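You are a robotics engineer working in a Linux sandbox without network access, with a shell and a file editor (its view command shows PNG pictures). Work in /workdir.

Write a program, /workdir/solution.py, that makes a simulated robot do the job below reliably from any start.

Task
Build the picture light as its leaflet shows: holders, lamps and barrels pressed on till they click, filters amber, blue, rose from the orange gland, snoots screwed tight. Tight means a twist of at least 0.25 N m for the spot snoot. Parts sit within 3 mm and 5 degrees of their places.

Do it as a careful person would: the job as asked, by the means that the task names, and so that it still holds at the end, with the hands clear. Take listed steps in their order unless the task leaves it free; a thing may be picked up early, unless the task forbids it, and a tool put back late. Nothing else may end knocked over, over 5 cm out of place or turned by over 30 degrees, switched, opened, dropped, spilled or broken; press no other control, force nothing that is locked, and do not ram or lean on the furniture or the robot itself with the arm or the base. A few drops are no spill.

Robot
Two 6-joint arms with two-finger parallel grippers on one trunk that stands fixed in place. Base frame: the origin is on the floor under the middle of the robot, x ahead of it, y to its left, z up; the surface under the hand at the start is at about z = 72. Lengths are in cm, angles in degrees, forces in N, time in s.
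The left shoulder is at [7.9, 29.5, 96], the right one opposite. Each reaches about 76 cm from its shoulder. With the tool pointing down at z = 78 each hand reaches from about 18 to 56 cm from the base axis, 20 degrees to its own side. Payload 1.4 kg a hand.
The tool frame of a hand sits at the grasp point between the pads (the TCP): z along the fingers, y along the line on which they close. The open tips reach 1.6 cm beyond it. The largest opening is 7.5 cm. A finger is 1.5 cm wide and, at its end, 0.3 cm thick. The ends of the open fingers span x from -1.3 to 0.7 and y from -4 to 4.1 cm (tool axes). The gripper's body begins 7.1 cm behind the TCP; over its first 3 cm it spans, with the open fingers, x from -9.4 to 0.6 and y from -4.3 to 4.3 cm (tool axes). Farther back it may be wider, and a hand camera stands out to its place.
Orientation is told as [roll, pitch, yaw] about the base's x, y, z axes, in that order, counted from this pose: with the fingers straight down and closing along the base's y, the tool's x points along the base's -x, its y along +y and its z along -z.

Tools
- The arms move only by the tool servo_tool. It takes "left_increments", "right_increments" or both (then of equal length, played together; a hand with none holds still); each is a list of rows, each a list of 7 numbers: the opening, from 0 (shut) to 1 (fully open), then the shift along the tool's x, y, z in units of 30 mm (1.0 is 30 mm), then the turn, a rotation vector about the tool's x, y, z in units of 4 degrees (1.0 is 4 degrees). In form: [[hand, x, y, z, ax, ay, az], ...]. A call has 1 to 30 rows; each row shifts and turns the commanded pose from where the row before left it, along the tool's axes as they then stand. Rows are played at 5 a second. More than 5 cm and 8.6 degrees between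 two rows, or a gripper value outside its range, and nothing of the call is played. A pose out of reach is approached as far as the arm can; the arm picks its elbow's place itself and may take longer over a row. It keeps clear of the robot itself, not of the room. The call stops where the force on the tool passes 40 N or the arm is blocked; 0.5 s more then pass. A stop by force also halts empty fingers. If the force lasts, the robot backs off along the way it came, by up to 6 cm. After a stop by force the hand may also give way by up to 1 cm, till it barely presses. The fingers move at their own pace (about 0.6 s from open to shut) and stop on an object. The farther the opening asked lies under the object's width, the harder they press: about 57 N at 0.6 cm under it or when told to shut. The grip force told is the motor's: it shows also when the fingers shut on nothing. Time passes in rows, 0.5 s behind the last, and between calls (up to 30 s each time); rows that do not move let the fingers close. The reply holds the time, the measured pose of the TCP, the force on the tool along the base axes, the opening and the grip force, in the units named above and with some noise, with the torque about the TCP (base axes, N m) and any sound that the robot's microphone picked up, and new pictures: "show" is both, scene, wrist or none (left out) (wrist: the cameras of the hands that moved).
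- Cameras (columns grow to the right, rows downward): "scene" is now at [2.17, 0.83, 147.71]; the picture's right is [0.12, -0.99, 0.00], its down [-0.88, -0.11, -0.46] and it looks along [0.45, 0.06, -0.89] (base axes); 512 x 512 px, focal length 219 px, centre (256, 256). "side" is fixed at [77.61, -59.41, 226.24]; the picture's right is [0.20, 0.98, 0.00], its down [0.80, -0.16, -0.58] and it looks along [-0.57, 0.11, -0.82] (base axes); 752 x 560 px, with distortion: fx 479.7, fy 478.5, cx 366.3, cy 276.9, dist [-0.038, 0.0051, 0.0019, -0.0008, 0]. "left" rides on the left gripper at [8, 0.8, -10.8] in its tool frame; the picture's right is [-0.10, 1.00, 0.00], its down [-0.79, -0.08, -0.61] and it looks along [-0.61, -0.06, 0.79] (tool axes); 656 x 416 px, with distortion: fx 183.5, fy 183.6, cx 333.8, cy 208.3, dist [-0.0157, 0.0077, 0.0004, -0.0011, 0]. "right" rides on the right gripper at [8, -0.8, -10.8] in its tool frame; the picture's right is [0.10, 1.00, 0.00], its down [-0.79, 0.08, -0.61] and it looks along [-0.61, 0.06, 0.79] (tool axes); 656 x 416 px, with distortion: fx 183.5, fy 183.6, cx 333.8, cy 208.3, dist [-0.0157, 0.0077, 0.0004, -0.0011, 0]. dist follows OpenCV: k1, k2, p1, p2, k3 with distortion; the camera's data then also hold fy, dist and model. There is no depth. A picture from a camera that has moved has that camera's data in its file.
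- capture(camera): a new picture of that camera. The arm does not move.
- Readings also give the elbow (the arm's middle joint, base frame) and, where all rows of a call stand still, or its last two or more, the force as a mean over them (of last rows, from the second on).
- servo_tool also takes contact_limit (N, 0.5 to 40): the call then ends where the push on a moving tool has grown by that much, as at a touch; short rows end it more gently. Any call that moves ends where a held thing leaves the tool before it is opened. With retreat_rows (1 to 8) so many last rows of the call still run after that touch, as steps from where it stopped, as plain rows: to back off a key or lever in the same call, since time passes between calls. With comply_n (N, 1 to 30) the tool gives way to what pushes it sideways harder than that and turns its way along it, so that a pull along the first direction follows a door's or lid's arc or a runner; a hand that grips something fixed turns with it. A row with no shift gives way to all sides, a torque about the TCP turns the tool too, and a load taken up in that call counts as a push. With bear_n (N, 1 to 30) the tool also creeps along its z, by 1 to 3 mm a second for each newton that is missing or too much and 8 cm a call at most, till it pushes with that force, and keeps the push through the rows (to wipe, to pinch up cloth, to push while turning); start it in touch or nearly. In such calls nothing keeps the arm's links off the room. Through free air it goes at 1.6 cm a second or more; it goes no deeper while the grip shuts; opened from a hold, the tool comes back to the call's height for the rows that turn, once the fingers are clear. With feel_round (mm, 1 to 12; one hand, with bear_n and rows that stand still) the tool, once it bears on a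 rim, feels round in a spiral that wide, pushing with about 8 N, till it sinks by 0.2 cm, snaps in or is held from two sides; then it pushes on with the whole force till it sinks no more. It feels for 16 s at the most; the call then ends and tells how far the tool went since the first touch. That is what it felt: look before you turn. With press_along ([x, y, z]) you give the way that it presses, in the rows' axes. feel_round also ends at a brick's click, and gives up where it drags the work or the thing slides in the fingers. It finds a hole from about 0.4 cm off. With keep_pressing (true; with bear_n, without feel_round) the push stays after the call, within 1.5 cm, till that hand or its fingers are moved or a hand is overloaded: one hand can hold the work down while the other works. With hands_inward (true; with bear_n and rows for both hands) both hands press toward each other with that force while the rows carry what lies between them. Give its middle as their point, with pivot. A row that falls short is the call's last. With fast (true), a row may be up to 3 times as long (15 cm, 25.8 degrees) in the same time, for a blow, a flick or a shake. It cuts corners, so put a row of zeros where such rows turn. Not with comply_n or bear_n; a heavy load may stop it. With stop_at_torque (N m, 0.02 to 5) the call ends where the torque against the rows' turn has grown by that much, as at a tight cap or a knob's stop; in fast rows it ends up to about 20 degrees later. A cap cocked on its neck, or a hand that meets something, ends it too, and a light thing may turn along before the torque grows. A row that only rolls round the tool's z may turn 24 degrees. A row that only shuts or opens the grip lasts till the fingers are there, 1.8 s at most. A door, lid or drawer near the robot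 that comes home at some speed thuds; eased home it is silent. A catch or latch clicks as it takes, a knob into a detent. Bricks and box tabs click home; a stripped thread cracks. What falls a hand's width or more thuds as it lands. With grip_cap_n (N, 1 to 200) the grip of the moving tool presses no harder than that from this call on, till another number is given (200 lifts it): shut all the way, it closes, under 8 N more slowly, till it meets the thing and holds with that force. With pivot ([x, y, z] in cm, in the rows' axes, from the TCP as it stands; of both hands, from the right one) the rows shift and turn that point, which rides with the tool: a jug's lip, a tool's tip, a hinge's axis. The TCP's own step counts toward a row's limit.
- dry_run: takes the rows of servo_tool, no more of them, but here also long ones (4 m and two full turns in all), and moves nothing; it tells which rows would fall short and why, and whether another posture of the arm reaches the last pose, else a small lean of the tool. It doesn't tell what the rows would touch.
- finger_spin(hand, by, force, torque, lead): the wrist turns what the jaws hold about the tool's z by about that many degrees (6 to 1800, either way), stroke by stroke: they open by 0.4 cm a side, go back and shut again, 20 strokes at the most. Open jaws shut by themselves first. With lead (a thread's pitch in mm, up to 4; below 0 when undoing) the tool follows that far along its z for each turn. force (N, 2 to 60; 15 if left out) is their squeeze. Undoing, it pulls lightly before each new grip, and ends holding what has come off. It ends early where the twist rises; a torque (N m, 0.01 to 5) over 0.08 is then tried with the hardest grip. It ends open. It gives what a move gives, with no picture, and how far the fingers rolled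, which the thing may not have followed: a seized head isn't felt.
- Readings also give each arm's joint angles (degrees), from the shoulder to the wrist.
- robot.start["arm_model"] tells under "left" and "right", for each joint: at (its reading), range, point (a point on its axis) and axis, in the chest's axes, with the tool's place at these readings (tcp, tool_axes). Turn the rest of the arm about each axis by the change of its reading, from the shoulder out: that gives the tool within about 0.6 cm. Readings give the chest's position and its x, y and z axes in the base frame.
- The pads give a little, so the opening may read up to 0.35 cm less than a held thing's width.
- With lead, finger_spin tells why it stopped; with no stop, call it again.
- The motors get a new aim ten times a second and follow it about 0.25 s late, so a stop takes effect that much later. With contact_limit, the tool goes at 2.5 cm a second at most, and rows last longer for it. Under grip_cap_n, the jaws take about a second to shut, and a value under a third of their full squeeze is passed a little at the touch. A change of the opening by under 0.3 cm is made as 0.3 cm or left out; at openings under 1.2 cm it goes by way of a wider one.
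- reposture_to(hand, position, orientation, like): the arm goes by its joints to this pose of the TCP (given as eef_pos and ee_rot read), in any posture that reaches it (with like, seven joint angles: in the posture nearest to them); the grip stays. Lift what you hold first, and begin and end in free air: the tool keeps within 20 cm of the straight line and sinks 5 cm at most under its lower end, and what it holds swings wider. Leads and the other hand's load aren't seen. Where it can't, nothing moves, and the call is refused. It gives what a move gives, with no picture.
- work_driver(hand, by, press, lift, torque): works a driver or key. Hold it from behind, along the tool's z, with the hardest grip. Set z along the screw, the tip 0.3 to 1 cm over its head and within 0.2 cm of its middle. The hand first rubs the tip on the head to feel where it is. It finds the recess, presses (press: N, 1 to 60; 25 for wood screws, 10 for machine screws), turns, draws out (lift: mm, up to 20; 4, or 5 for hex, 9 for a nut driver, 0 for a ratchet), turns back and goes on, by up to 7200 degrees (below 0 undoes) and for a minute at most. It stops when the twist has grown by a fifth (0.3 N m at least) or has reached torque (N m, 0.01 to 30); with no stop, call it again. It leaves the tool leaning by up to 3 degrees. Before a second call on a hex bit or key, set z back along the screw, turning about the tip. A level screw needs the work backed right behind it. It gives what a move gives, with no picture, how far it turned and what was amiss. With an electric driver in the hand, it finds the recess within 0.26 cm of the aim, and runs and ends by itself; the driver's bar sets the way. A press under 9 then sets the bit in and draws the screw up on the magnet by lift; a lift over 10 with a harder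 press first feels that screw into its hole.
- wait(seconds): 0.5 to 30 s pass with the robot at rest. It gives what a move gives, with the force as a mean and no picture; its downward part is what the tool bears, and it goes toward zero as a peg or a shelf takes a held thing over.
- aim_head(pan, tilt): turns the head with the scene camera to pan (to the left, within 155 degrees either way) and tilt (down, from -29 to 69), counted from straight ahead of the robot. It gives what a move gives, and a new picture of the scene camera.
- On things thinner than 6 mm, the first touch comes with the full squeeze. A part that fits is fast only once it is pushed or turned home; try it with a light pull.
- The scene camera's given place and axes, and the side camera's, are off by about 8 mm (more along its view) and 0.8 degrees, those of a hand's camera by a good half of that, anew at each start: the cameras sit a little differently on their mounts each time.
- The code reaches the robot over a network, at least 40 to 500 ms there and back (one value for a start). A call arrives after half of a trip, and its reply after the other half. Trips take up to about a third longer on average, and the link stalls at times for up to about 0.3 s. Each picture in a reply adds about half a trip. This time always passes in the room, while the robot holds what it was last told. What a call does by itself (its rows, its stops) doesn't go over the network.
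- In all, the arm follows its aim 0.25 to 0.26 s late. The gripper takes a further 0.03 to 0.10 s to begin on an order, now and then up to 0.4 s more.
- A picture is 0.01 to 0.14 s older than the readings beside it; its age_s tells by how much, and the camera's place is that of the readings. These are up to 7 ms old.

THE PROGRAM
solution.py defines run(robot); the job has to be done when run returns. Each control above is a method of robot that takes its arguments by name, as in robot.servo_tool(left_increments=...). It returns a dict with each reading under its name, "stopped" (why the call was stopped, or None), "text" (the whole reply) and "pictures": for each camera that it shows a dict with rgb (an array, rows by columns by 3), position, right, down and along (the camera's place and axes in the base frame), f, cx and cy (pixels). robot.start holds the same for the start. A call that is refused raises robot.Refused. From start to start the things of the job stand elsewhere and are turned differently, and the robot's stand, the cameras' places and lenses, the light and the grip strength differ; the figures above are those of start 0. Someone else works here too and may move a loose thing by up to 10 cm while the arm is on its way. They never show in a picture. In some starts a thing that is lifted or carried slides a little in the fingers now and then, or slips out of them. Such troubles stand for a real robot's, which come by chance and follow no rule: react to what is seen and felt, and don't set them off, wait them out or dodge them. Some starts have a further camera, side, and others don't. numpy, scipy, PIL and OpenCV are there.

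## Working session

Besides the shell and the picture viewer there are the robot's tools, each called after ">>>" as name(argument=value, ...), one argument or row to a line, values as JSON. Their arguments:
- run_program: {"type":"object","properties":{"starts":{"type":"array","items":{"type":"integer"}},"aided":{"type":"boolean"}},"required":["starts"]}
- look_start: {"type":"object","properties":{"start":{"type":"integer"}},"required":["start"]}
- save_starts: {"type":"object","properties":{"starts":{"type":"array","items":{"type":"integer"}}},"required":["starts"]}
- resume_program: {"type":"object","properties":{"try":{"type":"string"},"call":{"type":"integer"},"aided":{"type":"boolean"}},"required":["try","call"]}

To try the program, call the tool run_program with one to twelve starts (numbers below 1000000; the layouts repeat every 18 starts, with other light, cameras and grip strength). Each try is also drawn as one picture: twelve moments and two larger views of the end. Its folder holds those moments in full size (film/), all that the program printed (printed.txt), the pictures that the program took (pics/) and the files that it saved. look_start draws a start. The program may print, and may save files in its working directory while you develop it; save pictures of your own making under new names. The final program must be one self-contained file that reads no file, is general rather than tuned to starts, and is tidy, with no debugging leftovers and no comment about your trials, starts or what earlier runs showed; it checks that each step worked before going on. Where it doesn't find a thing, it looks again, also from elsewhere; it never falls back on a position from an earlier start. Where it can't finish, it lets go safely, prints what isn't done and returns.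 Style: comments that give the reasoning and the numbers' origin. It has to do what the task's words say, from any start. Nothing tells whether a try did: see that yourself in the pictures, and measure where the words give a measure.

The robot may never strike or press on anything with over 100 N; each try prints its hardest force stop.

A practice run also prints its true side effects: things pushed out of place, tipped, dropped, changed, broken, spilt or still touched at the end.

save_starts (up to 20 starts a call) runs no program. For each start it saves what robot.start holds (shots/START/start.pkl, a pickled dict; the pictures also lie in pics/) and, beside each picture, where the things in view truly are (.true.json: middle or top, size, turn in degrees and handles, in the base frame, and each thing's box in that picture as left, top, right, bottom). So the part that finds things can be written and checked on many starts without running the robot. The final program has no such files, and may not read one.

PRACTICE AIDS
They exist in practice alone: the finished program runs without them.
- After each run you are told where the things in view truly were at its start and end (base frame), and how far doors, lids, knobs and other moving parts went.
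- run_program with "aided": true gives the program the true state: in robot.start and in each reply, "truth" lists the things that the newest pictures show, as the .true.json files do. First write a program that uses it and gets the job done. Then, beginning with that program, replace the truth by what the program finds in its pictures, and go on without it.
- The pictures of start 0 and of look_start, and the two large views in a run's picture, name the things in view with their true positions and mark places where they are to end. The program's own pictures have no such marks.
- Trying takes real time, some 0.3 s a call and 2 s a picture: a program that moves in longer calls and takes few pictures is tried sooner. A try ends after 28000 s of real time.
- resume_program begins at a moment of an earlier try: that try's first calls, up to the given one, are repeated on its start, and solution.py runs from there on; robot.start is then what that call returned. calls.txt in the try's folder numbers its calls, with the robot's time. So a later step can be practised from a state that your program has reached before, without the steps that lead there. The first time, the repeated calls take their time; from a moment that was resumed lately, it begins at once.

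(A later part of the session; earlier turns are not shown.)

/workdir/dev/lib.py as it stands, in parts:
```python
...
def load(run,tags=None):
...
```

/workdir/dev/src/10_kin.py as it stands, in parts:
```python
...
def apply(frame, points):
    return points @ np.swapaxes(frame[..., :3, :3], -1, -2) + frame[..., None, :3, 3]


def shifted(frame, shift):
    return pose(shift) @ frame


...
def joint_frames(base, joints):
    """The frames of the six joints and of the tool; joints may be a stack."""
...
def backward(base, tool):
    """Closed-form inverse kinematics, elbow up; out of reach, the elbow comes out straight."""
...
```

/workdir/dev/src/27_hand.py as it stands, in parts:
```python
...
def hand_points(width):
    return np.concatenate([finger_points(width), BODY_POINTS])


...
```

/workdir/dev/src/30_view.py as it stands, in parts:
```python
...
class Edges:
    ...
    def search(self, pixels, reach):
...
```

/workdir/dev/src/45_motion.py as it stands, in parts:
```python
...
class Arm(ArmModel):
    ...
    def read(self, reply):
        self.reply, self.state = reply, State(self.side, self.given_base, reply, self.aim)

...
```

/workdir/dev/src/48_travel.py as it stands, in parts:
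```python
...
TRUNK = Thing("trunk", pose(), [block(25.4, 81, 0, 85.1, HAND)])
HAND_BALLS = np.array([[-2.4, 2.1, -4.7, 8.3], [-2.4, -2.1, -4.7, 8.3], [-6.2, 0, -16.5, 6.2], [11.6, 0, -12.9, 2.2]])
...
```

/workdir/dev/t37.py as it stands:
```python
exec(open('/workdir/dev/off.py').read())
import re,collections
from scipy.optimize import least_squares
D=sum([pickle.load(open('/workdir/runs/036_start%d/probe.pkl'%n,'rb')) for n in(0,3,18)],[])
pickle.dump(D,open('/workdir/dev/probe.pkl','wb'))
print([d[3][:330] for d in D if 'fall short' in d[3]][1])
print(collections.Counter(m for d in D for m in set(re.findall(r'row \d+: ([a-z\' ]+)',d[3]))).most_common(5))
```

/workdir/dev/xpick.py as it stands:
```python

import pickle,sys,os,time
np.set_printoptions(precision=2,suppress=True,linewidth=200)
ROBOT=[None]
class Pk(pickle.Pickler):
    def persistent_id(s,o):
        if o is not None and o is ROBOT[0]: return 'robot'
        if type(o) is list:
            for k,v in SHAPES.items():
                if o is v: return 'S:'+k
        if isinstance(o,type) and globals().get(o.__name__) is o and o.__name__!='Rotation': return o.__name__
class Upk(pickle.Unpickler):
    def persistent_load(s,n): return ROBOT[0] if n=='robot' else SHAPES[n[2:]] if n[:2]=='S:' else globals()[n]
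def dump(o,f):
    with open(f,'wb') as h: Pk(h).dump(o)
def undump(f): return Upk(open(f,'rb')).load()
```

```bash
cd /workdir; cat dev/off.py; cat solution.py | tail -40; OMP_NUM_THREADS=1 python3 dev/t37.py
```

```text
"""offline bench from truth"""
exec(open('/workdir/dev/lib.py').read())
ALL=pickle.load(open('/workdir/dev/alltruth.pkl','rb'))
NAMES={'lamp holder':'holder','spot lamp':'lamp','spot barrel':'barrel','spot snoot':'snoot','rose filter':'rose','blue filter':'blue','amber filter':'amber'}
BOARDS=pickle.load(open('/workdir/dev/boards.pkl','rb')) if os.path.exists('/workdir/dev/boards.pkl') else {}
class Dummy:
    def __init__(s,n): s.start=pickle.load(open(f'/workdir/shots/{n}/start.pkl','rb'))
def offline(n,seed=0):
    rng=np.random.default_rng(seed);B=Bench(Dummy(n));T=ALL[n%18]
    b=[t for t in T if t['name']=='ceiling bar'][0]
    B.bar.frame=pose([*b['centre'][:2],BOARD_TOP],turn(2,b['yaw']))@pose([.9,0,0])
    if b['yaw']>0: B.bar.frame=B.bar.frame@pose(rotation=turn(2,180))
    B.board.frame=B.bar.frame@pose([0,-2.06,0])
    B.around=surroundings(B.board)
    for t in T:
        if t['name'] in NAMES:
            k=NAMES[t['name']];tilt=t.get('tilt') or 0
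            R=turn(2,t['yaw']) if tilt<5 else turn(2,rng.uniform(0,360))@turn(1,tilt)@turn(2,90 if 60<tilt<75 else 0)
            p=Thing(k,pose(rotation=R));p.frame=shifted(p.frame,np.array(t['centre'])-p.middle);B.loose.append(p)
    return B
    M=B.bar.frame@pose(rotation=turn(2,180*(b['yaw']>0)))@inverse(pose([*b['centre'][:2],BOARD_TOP],turn(2,b['yaw']))@pose([.9,0,0]))
    return [(NAMES[t['name']],apply(M,np.array([t['centre']]))[0],t.get('tilt') or 0,t['yaw']) for t in T if t['name'] in NAMES]
def compare(B):
    T=truth_all(B);o=[]
    for p in B.loose:
        k,c,t,y=min(T,key=lambda t:np.linalg.norm(t[1]-p.middle));e=np.linalg.norm(c-p.middle);dt=angle_between(p.frame[:3,2],Z)-t
        if k!=p.kind or e>.4 or abs(dt)>2 or t>5: o.append('%s%s t%d e%.1f dt%.0f'%('' if k==p.kind else 'WRONG ',p.kind,t,e,dt))
    note('RESULT',' | '.join(o),'MISSING',B.missing)
STOP=[None]
def after_step(stage):
    B=stage.bench;n=sum(p.fast for p in B.built)
    if not any(a.held for a in B.arms) and n!=getattr(B,'nck',0):
        B.nck=n;checkpoint('n%d'%n,B.order)
def job(robot,B,order,upto=7):
    if order is None: order=prepare(B)
    B.order=order
    if not B.built: clear_behind(B)
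    for st in stages_for(B,order)[:upto]:
        if not st.carry_out(): note('GAVE UP',st.kind);empty_hands(st);return
    for a in B.arms: B.clear_away(a)
    note('ALL DONE')
Bench.last_place=None;Arm.clicks=0
Arm.task=None;Arm.failed=[]
def main(robot,B,S):
    import re
    rng=np.random.default_rng(int(robot.start['right_eef_pos'][0]*100));D=[]
    for a in B.arms: a.forget_aim()
    B.bar.frame=B.board.frame=pose([40,0,0])
    for a in B.arms: a.follow([np.array([25.0*a.outward,-22,106,75,0,0])])
    n=0
    while n<420:
        a=B.arms[n%2];R=turn(2,rng.uniform(-180,180))@turn(1,rng.uniform(-63,63))@turn(0,rng.normal(0,5))@FINGERS_DOWN
        p0=np.array([rng.uniform(28,50),rng.uniform(-25,50)*a.outward,rng.uniform(72,96)]);d=unit(np.array([-1,rng.normal(0,.3),-rng.uniform(0,1)**2*2]))
        T=pose(p0+np.arange(0,22,1.)[:,None]*d,R);J=backward(a.given_base,T);ok=(joint_room(J)>0)&(T[:,2,3]>66)
        k=len(ok) if ok.all() else ok.argmin()
        if k<6 or trunk_room(a,J[0])<2 or trunk_room(a,J[k-1])>6: continue
        q=a.state.joints;mid=np.array([J[0,0],0,100,55,0,J[0,5]]);path=np.r_[np.linspace(q,mid,5)[1:],np.linspace(mid,J[0],6)[1:]]
        P=[a.aim,*forward(a.given_base,path),*T[1:k]]
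        t=robot.dry_run(**{a.side+'_increments':[a.row(x,y) for x,y in zip(P,P[1:])]})['text'];D.append((a.side,a.given_base,T[:k],t));n+=1
    pickle.dump(D,open('probe.pkl','wb'))
right hand would fall short: row 30 (row 30: the arm would meet the robot's body; short by 0.6 cm and 0.0 degrees; no clear posture reaches the last pose from here; it does with the tool turned by [-4.0, 13.0, -6.0] degrees about the base axes)
[("the arm would meet the robot's body", 682), ('the arm would meet the other arm', 1)]
```

```bash
cd /workdir; cat > dev/t38.py <<'E'
exec(open('/workdir/dev/lib.py').read())
import re
from scipy.optimize import least_squares
D=pickle.load(open('/workdir/dev/probe.pkl','rb'))
bound=[];free=[];early=0
for side,base,T,t in D:
    m=re.search(r'\(row (\d+): ([a-z\' ]+); short by ([\d.]+) cm and ([\d.]+)',t)
    if not m:
        if 'fall short' not in t: free+=[(side,base,x) for x in T[::3]]+[(side,base,T[-1])]
        continue
    i=int(m.group(1))-9;d=float(m.group(3))
    if "robot's body" not in m.group(2): continue
    if i<1: early+=1;continue
    u=T[1][:3,3]-T[0][:3,3];b=shifted(T[i],-min(d,1.)*u);bound.append((side,base,b,d,float(m.group(4))));free+=[(side,base,x) for x in T[:max(i-1,0):3]]
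print(len(bound),len(free),early, np.percentile([b[3] for b in bound],[5,25,50,75,95]),np.percentile([b[4] for b in bound],[5,25,50,75,95]))
def frames(L):
    F=[]
    for side,base,b,*_ in L:
        j=backward(base,b);F.append(np.array(joint_frames(base,j)))
    return np.array(F)
FB,FF=frames(bound),frames(free)
pickle.dump((FB,FF,np.array([b[0]=='left' for b in bound])),open('/workdir/dev/probe2.pkl','wb'))
c=apply(FB[:,6],HAND_BALLS[:,:3]);r=(np.linalg.norm(np.maximum(np.abs(c)-TRUNK.corners.max(0),0),axis=-1)-HAND_BALLS[:,3])
print('old room at boundary',np.percentile(r.min(1),[1,5,25,50,75,95,99]),np.bincount(r.argmin(1)))
o=np.argsort(-r.min(1))[:40]
for k in o: print(bound[k][0],r[k].min().round(1),r[k].argmin(),'tcp',FB[k,6,:3,3].round(0),'w5',FB[k,5,:3,3].round(0),'w3',FB[k,3,:3,3].round(0),'z',FB[k,6,:3,2].round(1),'x',FB[k,6,:3,0].round(1))
E
OMP_NUM_THREADS=1 python3 dev/t38.py
```

```text
682 7663 0 [0.4 0.5 0.8 1.1 1.3] [0. 0. 0. 0. 0.]
old room at boundary [-3.26 -1.73 -0.35  0.23  1.03  2.87  3.81] [209 216  46 211]
left 7.2 1 tcp [25. 26. 89.] w5 [ 25.  26. 106.] w3 [ 23.  26. 113.] z [ 0.3 -0.1 -1. ] x [-0.9  0.2 -0.3]
right 5.6 0 tcp [ 22. -26.  89.] w5 [ 26. -27. 105.] w3 [ 26. -27. 113.] z [-0.   0.1 -1. ] x [-1.  -0.2 -0. ]
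left 5.3 0 tcp [22. 30. 87.] w5 [ 26.  30. 104.] w3 [ 26.  30. 112.] z [ 0.  0. -1.] x [-1.  -0.2 -0. ]
left 4.2 1 tcp [ 28. -16.  72.] w5 [23. -4. 84.] w3 [21.  2. 88.] z [ 0.3 -0.8 -0.5] x [-0.2  0.5 -0.9]
right 4.2 2 tcp [ 31. -46.  72.] w5 [ 19. -48.  84.] w3 [ 16. -45.  90.] z [ 0.9  0.2 -0.5] x [-0.5 -0.2 -0.9]
left 4.2 3 tcp [34. 49. 73.] w5 [22. 47. 85.] w3 [18. 42. 90.] z [ 0.8  0.2 -0.5] x [-0.5 -0.2 -0.9]
left 4.0 3 tcp [35. -4. 70.] w5 [24. -0. 83.] w3 [21.  5. 87.] z [ 0.8 -0.3 -0.5] x [-0.5  0.2 -0.8]
right 3.8 3 tcp [ 35. -37.  71.] w5 [ 24. -40.  84.] w3 [ 19. -37.  89.] z [ 0.8  0.2 -0.6] x [-0.5 -0.2 -0.8]
left 3.7 1 tcp [ 29. -16.  78.] w5 [ 21. -17.  93.] w3 [ 21. -17. 101.] z [ 0.2 -0.  -1. ] x [0.9 0.4 0.2]
left 3.6 1 tcp [29. -2. 77.] w5 [22. -8. 92.] w3 [23. -9. 99.] z [ 0.2  0.2 -1. ] x [0.8 0.6 0.3]
left 3.6 1 tcp [28. -1. 77.] w5 [22. -5. 93.] w3 [ 22.  -5. 100.] z [ 0.2  0.1 -1. ] x [0.9 0.4 0.2]
right 3.6 0 tcp [29.  4. 78.] w5 [22.  8. 93.] w3 [ 22.   8. 101.] z [ 0.2 -0.1 -1. ] x [ 0.8 -0.6  0.2]
right 3.6 0 tcp [ 28. -14.  75.] w5 [23. -9. 91.] w3 [23. -9. 98.] z [ 0.1 -0.1 -1. ] x [ 0.8 -0.6  0.2]
left 3.5 1 tcp [29. 18. 85.] w5 [21.  8. 96.] w3 [ 22.   6. 103.] z [ 0.3  0.5 -0.8] x [0.6 0.5 0.6]
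left 3.5 1 tcp [28. -6. 81.] w5 [ 23. -14.  95.] w3 [ 23. -16. 103.] z [ 0.2  0.3 -0.9] x [0.7 0.6 0.3]
right 3.5 0 tcp [29. -2. 87.] w5 [16.  4. 97.] w3 [ 17.   6. 104.] z [ 0.6 -0.3 -0.8] x [ 0.7 -0.3  0.7]
right 3.5 0 tcp [28.  2. 81.] w5 [22.  4. 97.] w3 [ 22.   4. 105.] z [ 0.2  0.  -1. ] x [ 0.8 -0.6  0.1]
left 3.4 2 tcp [29. -1. 79.] w5 [20. -6. 93.] w3 [ 21.  -7. 101.] z [ 0.3  0.2 -0.9] x [0.8 0.4 0.4]
right 3.4 0 tcp [28.  5. 80.] w5 [23.  5. 96.] w3 [ 22.   4. 103.] z [ 0.1  0.1 -1. ] x [ 0.9 -0.4  0. ]
right 3.4 0 tcp [ 28. -15.  80.] w5 [ 22. -11.  96.] w3 [ 22. -12. 103.] z [ 0.2 -0.1 -1. ] x [ 0.8 -0.6  0.2]
right 3.4 0 tcp [29.  8. 83.] w5 [19. 14. 95.] w3 [ 19.  15. 102.] z [ 0.4 -0.2 -0.9] x [ 0.7 -0.5  0.5]
right 3.4 0 tcp [ 29. -12.  87.] w5 [18. -2. 95.] w3 [ 19.   0. 102.] z [ 0.5 -0.5 -0.7] x [ 0.5 -0.5  0.7]
left 3.3 1 tcp [28.  5. 78.] w5 [23.  2. 94.] w3 [ 23.   3. 101.] z [ 0.1 -0.  -1. ] x [0.7 0.7 0.1]
right 3.3 0 tcp [29. -2. 85.] w5 [18.  1. 98.] w3 [ 18.   1. 105.] z [ 0.4 -0.1 -0.9] x [ 0.8 -0.3  0.4]
right 3.3 0 tcp [ 28. -18.  77.] w5 [ 23. -10.  91.] w3 [23. -9. 99.] z [ 0.1 -0.3 -0.9] x [ 0.7 -0.7  0.3]
left 3.3 1 tcp [28.  7. 80.] w5 [22. -1. 94.] w3 [ 23.  -2. 101.] z [ 0.2  0.3 -0.9] x [0.6 0.7 0.3]
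right 3.2 1 tcp [ 21. -30.  87.] w5 [ 24. -32. 104.] w3 [ 23. -32. 111.] z [ 0.1 -0.  -1. ] x [-0.9  0.5 -0.1]
right 3.2 1 tcp [ 21. -26.  93.] w5 [ 17. -37. 105.] w3 [ 18. -38. 113.] z [ 0.2  0.4 -0.9] x [0.2 0.9 0.5]
right 3.1 0 tcp [ 28. -23.  75.] w5 [ 23. -20.  92.] w3 [ 23. -21.  99.] z [ 0.1  0.  -1. ] x [ 0.6 -0.8  0. ]
right 3.1 2 tcp [29. 17. 86.] w5 [15. 20. 96.] w3 [ 15.  20. 103.] z [ 0.6 -0.1 -0.8] x [ 0.7 -0.2  0.6]
right 3.0 0 tcp [28.  7. 82.] w5 [22. 12. 98.] w3 [ 23.  12. 105.] z [ 0.1 -0.1 -1. ] x [ 0.8 -0.6  0.2]
left 3.0 1 tcp [ 28. -18.  85.] w5 [ 16. -18.  97.] w3 [ 16. -16. 104.] z [ 0.5 -0.  -0.9] x [0.9 0.1 0.5]
right 2.9 0 tcp [ 27. -14.  77.] w5 [ 24. -14.  94.] w3 [ 23. -14. 101.] z [-0.   0.2 -1. ] x [ 0.7 -0.7 -0.1]
right 2.9 2 tcp [ 31. -43.  72.] w5 [ 17. -48.  81.] w3 [ 17. -47.  88.] z [ 0.6  0.2 -0.7] x [0.6 0.3 0.7]
left 2.9 1 tcp [28. -6. 86.] w5 [ 20. -15.  98.] w3 [ 21. -17. 105.] z [ 0.3  0.4 -0.9] x [0.5 0.7 0.5]
right 2.9 0 tcp [ 28. -26.  87.] w5 [ 17. -17.  97.] w3 [ 17. -16. 105.] z [ 0.5 -0.4 -0.8] x [ 0.7 -0.4  0.6]
right 2.9 0 tcp [27.  8. 77.] w5 [22.  8. 94.] w3 [ 22.   7. 101.] z [-0.   0.1 -1. ] x [ 1.  -0.1 -0. ]
right 2.8 0 tcp [28. 12. 83.] w5 [18. 15. 97.] w3 [ 18.  16. 104.] z [ 0.4 -0.2 -0.9] x [ 0.9 -0.1  0.4]
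left 2.8 1 tcp [26. -2. 79.] w5 [25. -3. 96.] w3 [ 25.  -3. 103.] z [-0.1 -0.1 -1. ] x [ 0.8  0.6 -0.1]
right 2.8 0 tcp [26. -3. 76.] w5 [25. -0. 92.] w3 [ 25.   0. 100.] z [-0.1  0.  -1. ] x [ 0.6 -0.8 -0.1]
```

```bash
cd /workdir; cat > dev/t39.py <<'E'
exec(open('/workdir/dev/lib.py').read())
from scipy.optimize import least_squares
FB,FF,left=pickle.load(open('/workdir/dev/probe2.pkl','rb'))
FF=FF[::2]
def boxd(c,lo,hi): 
    d=np.maximum(lo-c,c-hi);return np.linalg.norm(np.maximum(d,0),axis=-1)+np.minimum(d.max(-1),0)
def rooms(F,x,fr):
    B=x[7:].reshape(-1,4);c=np.stack([F[:,f,:3,:3]@b[:3]+F[:,f,:3,3] for f,b in zip(fr,B)],1);c[...,1]=np.abs(c[...,1])
    d1=boxd(c,np.array([-30,-50,0]),x[:3]);d2=boxd(c,np.array([-30,29.5-x[4],0]),np.array([x[3],29.5+x[4],x[5]]))
    return np.stack([d1,d2],-1)-B[:,3,None]
def res(x,fr,x0):
    return np.r_[rooms(FB,x,fr).min((1,2)),np.minimum(rooms(FF,x,fr).min((1,2))-.3,0),(x-x0)*.01]
rng=np.random.default_rng(int(sys.argv[1]))
x=np.r_[12.7,40.5,85.1,13,5,97,0,HAND_BALLS.ravel(),-9,0,-7,4,0,0,0,3,0,0,0,4];fr=[6]*6+[4]
def fit(x,fr,n=25):
    r=least_squares(res,x,args=(fr,x),loss='soft_l1',f_scale=.3,max_nfev=n);return r.x,r.cost
x,c=fit(x,fr);t0=time.time()
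while time.time()-t0<400:
    R=rooms(FB,x,fr).min(2);e=R.min(1);use=np.bincount(R.argmin(1),minlength=len(fr))
    y=x.copy();f2=list(fr);k=rng.choice(np.argsort(-e)[:60]);f=rng.choice([6,6,6,6,4,3])
    # new ball: the hand point nearest to the trunk at a badly explained pose
    P=hand_points(7.5) if f==6 else rng.normal(0,3,(30,3));W=apply(FB[k,f],P);W[:,1]=np.abs(W[:,1]);d=boxd(W,np.array([-30,-50,0]),x[:3]);j=(d+rng.normal(0,1,len(d))).argmin();nb=np.r_[P[j],d[j]]
    if len(fr)<9: y=np.r_[y,nb];f2.append(f)
    else: i=use.argmin() if rng.random()<.6 else rng.integers(len(fr));y[7+4*i:11+4*i]=nb;f2[i]=f
    y,c2=fit(y,f2,14)
    if c2<c: x,fr,c=y,f2,c2
R=rooms(FB,x,fr);e=R.min((1,2));print(c,x[:7].round(1));use=np.bincount(R.min(2).argmin(1),minlength=len(fr))
for f,b,u in zip(fr,x[7:].reshape(-1,4),use): print(f,b.round(1),u)
print(np.percentile(e,[1,5,25,50,75,95,99,100]),np.bincount(R.min(1).argmin(1)),np.percentile(rooms(FF,x,fr).min((1,2)),[0,.1,1]))
pickle.dump((x,fr),open('/workdir/dev/trunk%s.pkl'%sys.argv[1],'wb'))
E
export OMP_NUM_THREADS=1; (python3 dev/t39.py 1 > /tmp/a1 2>&1 & python3 dev/t39.py 2 > /tmp/a2 2>&1; wait); cat /tmp/a1 /tmp/a2
```

```text
34.667147154809626 [ 67.3  93.2 136.9  66.6  77.4 156.6  -0. ]
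6 [ -0.6   1.6   0.8 -48.4] 49
6 [ -0.8  -3.9  -2.9 -48.4] 74
6 [ -1.2   3.9  -4.7 -48.4] 76
6 [  3.6  -1.7 -10.9 -48.3] 62
3 [ -1.7  -1.1  -2.  -48.3] 49
6 [  7.5  -0.1 -11.9 -48.4] 161
4 [  0.6   1.2   1.3 -48.2] 54
6 [ -7.6  -3.9  -6.  -48.3] 84
6 [ -8.    3.7  -5.7 -48.3] 73
[-0.31 -0.26 -0.09  0.1   0.27  0.79  1.61  3.5 ] [566 116] [-0.3  -0.27 -0.11]
37.710146748649905 [ 68.5  92.3 137.1  67.9  79.6 155.8  -0. ]
6 [  0.9  -5.9  -4.1 -49.1] 31
6 [ -1.1  -3.2  -6.3 -48.9] 69
6 [ -7.3   3.1  -6.5 -48.8] 95
6 [  2.8   2.4 -10.5 -49. ] 50
6 [  6.9   0.2 -11.6 -49. ] 164
6 [ -0.   -1.5  -0.3 -49. ] 56
6 [ -4.4  -0.4 -17.1 -49. ] 59
6 [ -0.6   3.2  -4.3 -49. ] 87
6 [ -7.2  -3.7  -6.  -49. ] 71
[-0.29 -0.22 -0.08  0.09  0.3   1.    1.6   2.79] [568 114] [-0.33 -0.26 -0.1 ]
```

```bash
cd /workdir; cat > dev/t40.py <<'E'
exec(open('/workdir/dev/lib.py').read())
FB,FF,left=pickle.load(open('/workdir/dev/probe2.pkl','rb'))
F=np.r_[FB,FF]
P=np.array([[-.6,3.9,.8],[-.6,-3.9,.8],[-1,3.9,-4.7],[-1,-3.9,-4.7],[-8,3.8,-6],[-8,-3.8,-6],[7.3,0,-11.8],[3.3,2,-10.8],[3.3,-2,-10.8]])
for name,W in(('hand',apply(F[:,6],P).reshape(-1,3)),('w5',F[:,5,:3,3]),('w3',F[:,3,:3,3])):
    W[:,1]=np.abs(W[:,1]);print(name,'cols y',list(range(0,56,4)))
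    for z in range(112,68,-2):
        r=[W[(W[:,2]//2==z//2)&(W[:,1]//4==y//4),0] for y in range(0,56,4)]
        if name=='hand' or 82<z<104: print(z,' '.join('%5.1f'%v.min() if len(v) else '    -' for v in r))
E
OMP_NUM_THREADS=1 python3 dev/t40.py
```

```text
hand cols y [0, 4, 8, 12, 16, 20, 24, 28, 32, 36, 40, 44, 48, 52]
112     -     -     -     -     -     -     -     -     -     -     -     -     -     -
110     -     -     -     -     -     -     -     -     -     -     -     -     -     -
108  35.1     -  24.4  22.6  22.3  27.9  26.7  35.3     -  23.8  36.1     -     -     -
106  27.7   8.7  11.5  16.1   9.9   4.9  20.5  20.2  14.4  20.8  24.2     -     -     -
104  16.5  11.4   5.8  10.1   3.1  13.1  12.3  18.7  18.3  12.2  18.2  15.4  26.4  21.4
102   3.7   4.6   6.2   9.3  11.5   7.8   9.1  11.4  16.6  19.0  15.0  10.0  10.7  24.0
100   0.8   3.2   0.4   3.0  13.0  10.6  12.5  14.7  14.8  15.1  14.5  11.8   9.3  21.2
98  10.7   8.3   1.7  -1.2   8.4  12.0  14.0  14.9  15.9  12.1  13.4  11.8   8.4  10.5
96   7.2  12.8   1.9   2.4   8.8  15.7  14.0  15.9  14.7  10.0  11.6  12.7  10.2  15.8
94   4.5   1.9   6.2   4.8   7.8  12.9  13.3  14.4  14.5   9.9   4.6   4.6   5.2   2.3
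92   1.7   4.0   6.6   1.9   0.9   8.8  13.8  15.5  13.6   9.9   5.7   0.8   8.0  12.6
90   6.8   5.3   6.3   6.2   9.2  11.5  13.1  13.1  13.2   9.2  10.5   9.0  13.8  11.3
88   0.6   5.0  10.1   9.8   8.8   8.4  12.5  12.9  11.6   9.8   9.3   7.0   8.8   8.7
86   8.5   7.4  12.7   7.3  16.2  13.8  14.9  13.0  16.4  15.3  10.9   9.5   5.4   8.9
84  15.5  15.0  17.6  18.1  16.9  17.2  17.7  16.6  17.0  17.1  16.5   8.6   6.1   6.8
82  17.3  17.5  17.5  17.0  17.2  17.6  17.4  16.7  18.6  17.6  16.9   7.2   9.6   8.2
80  17.4  17.5  15.4  17.4  16.0  17.8  18.1  18.8  15.5  17.2  16.8   7.0  11.7  10.0
78  16.2  16.4  17.8  16.8  17.8  17.2  17.9  17.6  17.1  17.0  18.6  13.1  10.8  11.2
76  16.9  15.7  15.4  15.5  15.9  16.1  18.5  16.9  16.6  16.7  16.0  13.2   9.2  10.8
74  16.1  15.6  13.8  13.2  14.1  14.8  16.3  14.2  15.3  12.7  14.1  11.7  10.2   5.1
72  15.8  15.7  12.3  15.7  13.1  18.0  18.1  14.8  14.4  16.9  14.5   9.5   8.4  10.3
70  15.2  16.4  16.5  13.8  14.6  11.1  14.8  12.8  11.6  17.1  11.6   9.3   6.7  10.9
w5 cols y [0, 4, 8, 12, 16, 20, 24, 28, 32, 36, 40, 44, 48, 52]
102   4.3  12.8   9.5   4.7  21.3  17.6  23.1  18.4  17.5  18.3  19.2  17.2  12.9  20.8
100   1.6  12.0  10.8  10.9  14.3  15.5  20.6  22.2  23.3  16.4  14.9  15.0  15.9  13.4
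98  13.1   4.5   3.6  16.7  16.9  15.4  20.2  20.5  20.0  19.3  17.5  15.2  19.7   9.6
96  16.2  10.7  20.5  17.6  16.0  20.6  18.8  22.7  21.9  20.1  18.8  11.5  10.3  14.9
94  14.0  11.3  17.3  19.2  14.6  21.0  22.2  23.0  20.8  19.7  19.7  17.7  15.5   1.7
92  13.0  17.5  21.9  20.1  20.5  21.1  23.5  23.5  22.6  23.5  22.6   9.6  14.8  14.2
90  14.3  16.7  18.3  18.9  20.1  19.4  22.2  26.8  22.4  20.9  21.1  18.7  13.7  10.8
88  20.2  16.6  16.5  19.8  17.2  20.0  24.6  21.8  24.7  19.5  21.3  17.0  16.0  10.9
86  18.3  19.0  18.1  19.8  18.9  21.2  19.2  21.3  19.3  21.6  19.6  15.2  15.9   9.5
84  19.4  19.3  21.3  19.5  19.9  21.4  21.4  20.8  23.7  19.6  20.5  13.5  11.2  15.4
w3 cols y [0, 4, 8, 12, 16, 20, 24, 28, 32, 36, 40, 44, 48, 52]
102  15.9  11.9  18.7  15.5  15.1  15.1  18.7  17.6  17.1  16.6  18.0  13.6  18.1  20.0
100  13.5  18.0  20.0  17.4  17.0  18.4  17.6  19.2  18.5  20.1  18.1  15.5  16.4  15.3
98  14.1  16.8  18.6  17.9  16.2  17.1  20.5  19.4  19.8  19.8   8.8  14.0  19.7  19.1
96  18.5  17.5  16.4  21.1  17.2  18.5  18.7  20.3  19.9  17.3  14.6  20.4  13.9  16.8
94  18.3  17.8  17.1  19.1  16.1  16.0  20.4  19.5  19.9  18.6  18.4  15.4  16.3  20.4
92  18.9  17.3  14.2  15.6  16.5  20.1  18.2  19.3  18.3  16.9  20.2  14.0  13.6  12.1
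90  17.4  17.5  17.8  19.0  16.9  19.9  17.9  19.3  18.9  15.8  16.4  12.7  10.9  16.6
88  21.6  19.4  20.4  19.2  22.3  19.6  20.4  21.1  22.1  18.6  18.3  10.8  19.1  15.7
86  20.5  20.9  22.7  21.6  21.3  20.3  20.4  20.6  20.3  21.7  23.5  23.4  16.5  23.6
84  22.0  24.6  21.2  21.6  26.6  26.3  21.0  30.6  36.7  21.4  22.5  22.5  22.5  29.5
```

```bash
cd /workdir; cat > dev/t39.py <<'E'
exec(open('/workdir/dev/lib.py').read())
from scipy.optimize import least_squares
FB,FF,left=pickle.load(open('/workdir/dev/probe2.pkl','rb'))
FF=FF[::2]
def boxd(c,lo,hi): 
    d=np.maximum(lo-c,c-hi);return np.linalg.norm(np.maximum(d,0),axis=-1)+np.minimum(d.max(-1),0)
def rooms(F,x,fr):
    B=x[7:].reshape(-1,4);c=np.stack([F[:,f,:3,:3]@b[:3]+F[:,f,:3,3] for f,b in zip(fr,B)],1);c[...,1]=np.abs(c[...,1])
    d1=boxd(c,np.array([-99,-99,x[6]]),x[:3]);d2=boxd(c,np.array([-99,29.5-x[4],80]),np.array([x[3],29.5+x[4],x[5]]))
    return np.stack([d1,d2],-1)-B[:,3,None]
def res(x,fr,x0):
    return np.r_[rooms(FB,x,fr).min((1,2)),np.minimum(rooms(FF,x,fr).min((1,2))-.3,0),(x-x0)*.01,(x[0]-16)*3]
rng=np.random.default_rng(int(sys.argv[1]))
P=np.array([[-.6,3.9,.8],[-.6,-3.9,.8],[-1,3.9,-4.7],[-1,-3.9,-4.7],[-8,3.8,-6],[-8,-3.8,-6],[7.3,0,-11.8],[3.3,0,-10.8],[-4.4,0,-16.6]])
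x=np.r_[16,41,85,12,4,100,78,np.c_[P,np.full(len(P),2.5)].ravel(),-1.7,-1.1,-2,2.5];fr=[6]*9+[3]
def fit(x,fr,n=25):
    r=least_squares(res,x,args=(fr,x),loss='soft_l1',f_scale=.3,max_nfev=n);return r.x,r.cost
x,c=fit(x,fr,40);t0=time.time();print(c)
while time.time()-t0<200:
    R=rooms(FB,x,fr).min(2);e=R.min(1);use=np.bincount(R.argmin(1),minlength=len(fr))
    y=x.copy();f2=list(fr);k=rng.choice(np.argsort(-e)[:60]);f=rng.choice([6,6,6,6,4,3])
    P=hand_points(7.5) if f==6 else rng.normal(0,3,(30,3));W=apply(FB[k,f],P);W[:,1]=np.abs(W[:,1]);d=boxd(W,np.array([-99,-99,x[6]]),x[:3]);j=(d+rng.normal(0,1,len(d))).argmin();nb=np.r_[P[j],d[j]]
    if len(fr)<10+int(sys.argv[1]): y=np.r_[y,nb];f2.append(f)
    else: i=use.argmin() if rng.random()<.6 else rng.integers(len(fr));y[7+4*i:11+4*i]=nb;f2[i]=f
    y,c2=fit(y,f2,14)
    if c2<c: x,fr,c=y,f2,c2
R=rooms(FB,x,fr);e=R.min((1,2));print(c,x[:7].round(1));use=np.bincount(R.min(2).argmin(1),minlength=len(fr))
for f,b,u in zip(fr,x[7:].reshape(-1,4),use): print(f,b.round(1),u)
print(np.percentile(e,[1,5,25,50,75,95,99,100]),np.bincount(R.min(1).argmin(1)),np.percentile(rooms(FF,x,fr).min((1,2)),[0,.1,1]))
pickle.dump((x,fr),open('/workdir/dev/trunk%s.pkl'%sys.argv[1],'wb'))
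E
export OMP_NUM_THREADS=1; (python3 dev/t39.py 0 > /tmp/a1 2>&1 & python3 dev/t39.py 2 > /tmp/a2 2>&1; wait); cat /tmp/a1 /tmp/a2
```

```text
29.019797360733953
28.29029557747161 [ 15.9  42.9  85.5  10.8   3.5 100.4  79.4]
6 [-0.1  3.6  0.7  1.5] 49
6 [-0.1 -3.6  0.8  1.5] 36
6 [-0.7  4.5 -5.1  2.5] 74
6 [-1.7 -3.5 -5.   3.7] 87
6 [-7.3  3.8 -6.3  3.3] 77
6 [-7.8 -4.7 -6.2  2.5] 70
6 [  8.8  -0.  -12.    1.8] 166
6 [  9.8   2.3 -12.8   0.1] 44
6 [ -4.4  -0.  -17.3   3.5] 55
3 [ 1.   0.  -0.2  5.8] 24
[-1.   -0.54 -0.16  0.02  0.19  0.68  0.96  2.45] [661  21] [-0.42 -0.22  0.24]
29.019797360733953
24.960485333403266 [ 16.   43.   85.5  10.8   4.  100.5  79.3]
6 [-0.   3.6  0.9  1.3] 39
6 [-0.3 -3.4  0.6  1.6] 38
6 [-0.4  5.1 -5.3  1.8] 55
6 [-0.9 -4.1 -5.3  2.9] 70
6 [-8.   4.7 -6.1  2.3] 59
6 [-8.4 -5.2 -6.2  1.7] 54
6 [  8.8   0.2 -12.    1.7] 209
6 [-1.   3.6 -2.8  2.5] 29
6 [ -4.4  -0.  -17.2   3.4] 55
3 [ 1.   0.  -0.3  5.7] 25
6 [-4.4 -3.5 -5.7  3.4] 26
6 [-5.1  1.  -7.3  5.3] 23
[-0.77 -0.5  -0.14  0.01  0.17  0.73  0.96  2.44] [661  21] [-0.56 -0.25  0.26]
```

```bash
cd /workdir; cat dev/sub.py; grep -n "bar \|reach\|put down" runs/035_start36/out.txt | head -60
```

```text
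def sub(p,*pairs):
    s=open('/workdir/dev/src/'+p).read()
    for a,b in pairs:
        assert a in s,(p,a); s=s.replace(a,b)
    open('/workdir/dev/src/'+p,'w').write(s)
5:[154 260s] reach [-0.33 -0.09 -0.14]
10:[162 273s] bar 0.99
13:[165 277s] bar 0.99
14:[169 284s] peck 0 aim [0. 0. 0.] reached [ 0.33  0.91 -0.65] chance 0.36 holder[34.7, 4.9, 78.6] y93 t4
23:[180 322s] reach [-0.26  0.03 -0.1 ]
28:[188 333s] put down [-0.64 -0.38 -0.04]
32:[197 350s] reach [-0.6   0.07 -0.08]
33:[198 355s] reach [-0.36  0.02 -0.  ]
38:[205 365s] bar 0.91
41:[209 371s] bar 0.85
42:[214 379s] peck 0 aim [0.  0.4 0. ] reached [-1.5  -0.47 -0.39] chance 0.17 holder[34.6, 15.7, 78.6] y-89 t4
44:[219 386s] TROUBLE a pose was out of reach
47:[225 415s] put down [-0.63  0.06 -0.06]
51:[233 443s] reach [-0.6   0.12  0.01]
52:[234 447s] reach [ 0.48 -0.05 -0.08]
53:[235 451s] reach [-0.67  0.03  0.08]
59:[271 535s] reach [-0.79  0.09 -0.01]
60:[272 539s] reach [ 0.42 -0.06 -0.05]
61:[273 542s] reach [-0.82  0.08  0.01]
67:[321 628s] reach [-0.68  0.01 -0.21]
68:[322 633s] reach [-0.41 -0.08 -0.11]
69:[323 637s] reach [-0.16  0.04 -0.11]
74:[331 650s] put down [0.46 0.01 0.26]
78:[341 686s] reach [-0.6   0.2   0.73]
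79:[342 690s] reach [ 0.9  -0.37  0.71]
80:[343 693s] reach [-0.3   0.29  0.69]
88:[373 812s] reach [-0.22  0.36 -0.26]
89:[374 816s] reach [-0.05  0.14 -0.  ]
94:[382 828s] put down [-0.66 -0.08 -0.33]
98:[390 842s] reach [-0.59  0.15  0.14]
99:[391 846s] reach [ 0.59 -0.03 -0.07]
100:[392 850s] reach [-0.74  0.06  0.17]
106:[416 934s] reach [0.18 0.04 0.91]
107:[417 938s] reach [0.16 0.01 0.04]
112:[424 947s] bar 0.7
115:[430 956s] bar 0.62
116:[435 964s] peck 0 aim [ 0.  0. -0.] reached [-0.25 -0.37  0.1 ] chance 0.15 holder[33.9, 16.2, 78.9] y-90 t3
117:[441 974s] peck 1 aim [ 1.2  -0.4  -0.21] reached [0.86 0.91 0.16] chance 0.1 holder[34.0, 16.3, 78.9] y-90 t4
118:[447 984s] peck 2 aim [ 1.6  -0.8  -0.38] reached [ 1.98  0.63 -0.13] chance 0.04 holder[34.1, 16.3, 78.9] y-91 t4
119:[451 990s] peck 3 aim [ 1.6  -1.2  -0.54] reached [ 3.88 -2.06 -3.79] chance 0.61 holder[34.3, 16.1, 78.5] y-88 t5
122:[456 997s] TROUBLE a pose was out of reach
126:[461 1003s] bar 0.26
127:[461 1003s] TROUBLE the bar is not where it was
130:[466 1010s] put down [ 0.02  0.03 -0.12]
134:[474 1023s] reach [-0.21 -0.01 -0.16]
139:[481 1031s] bar 0.15
140:[481 1031s] TROUBLE the bar is not where it was
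144:[486 1053s] put down [-0.29 -0.03  0.09]
```

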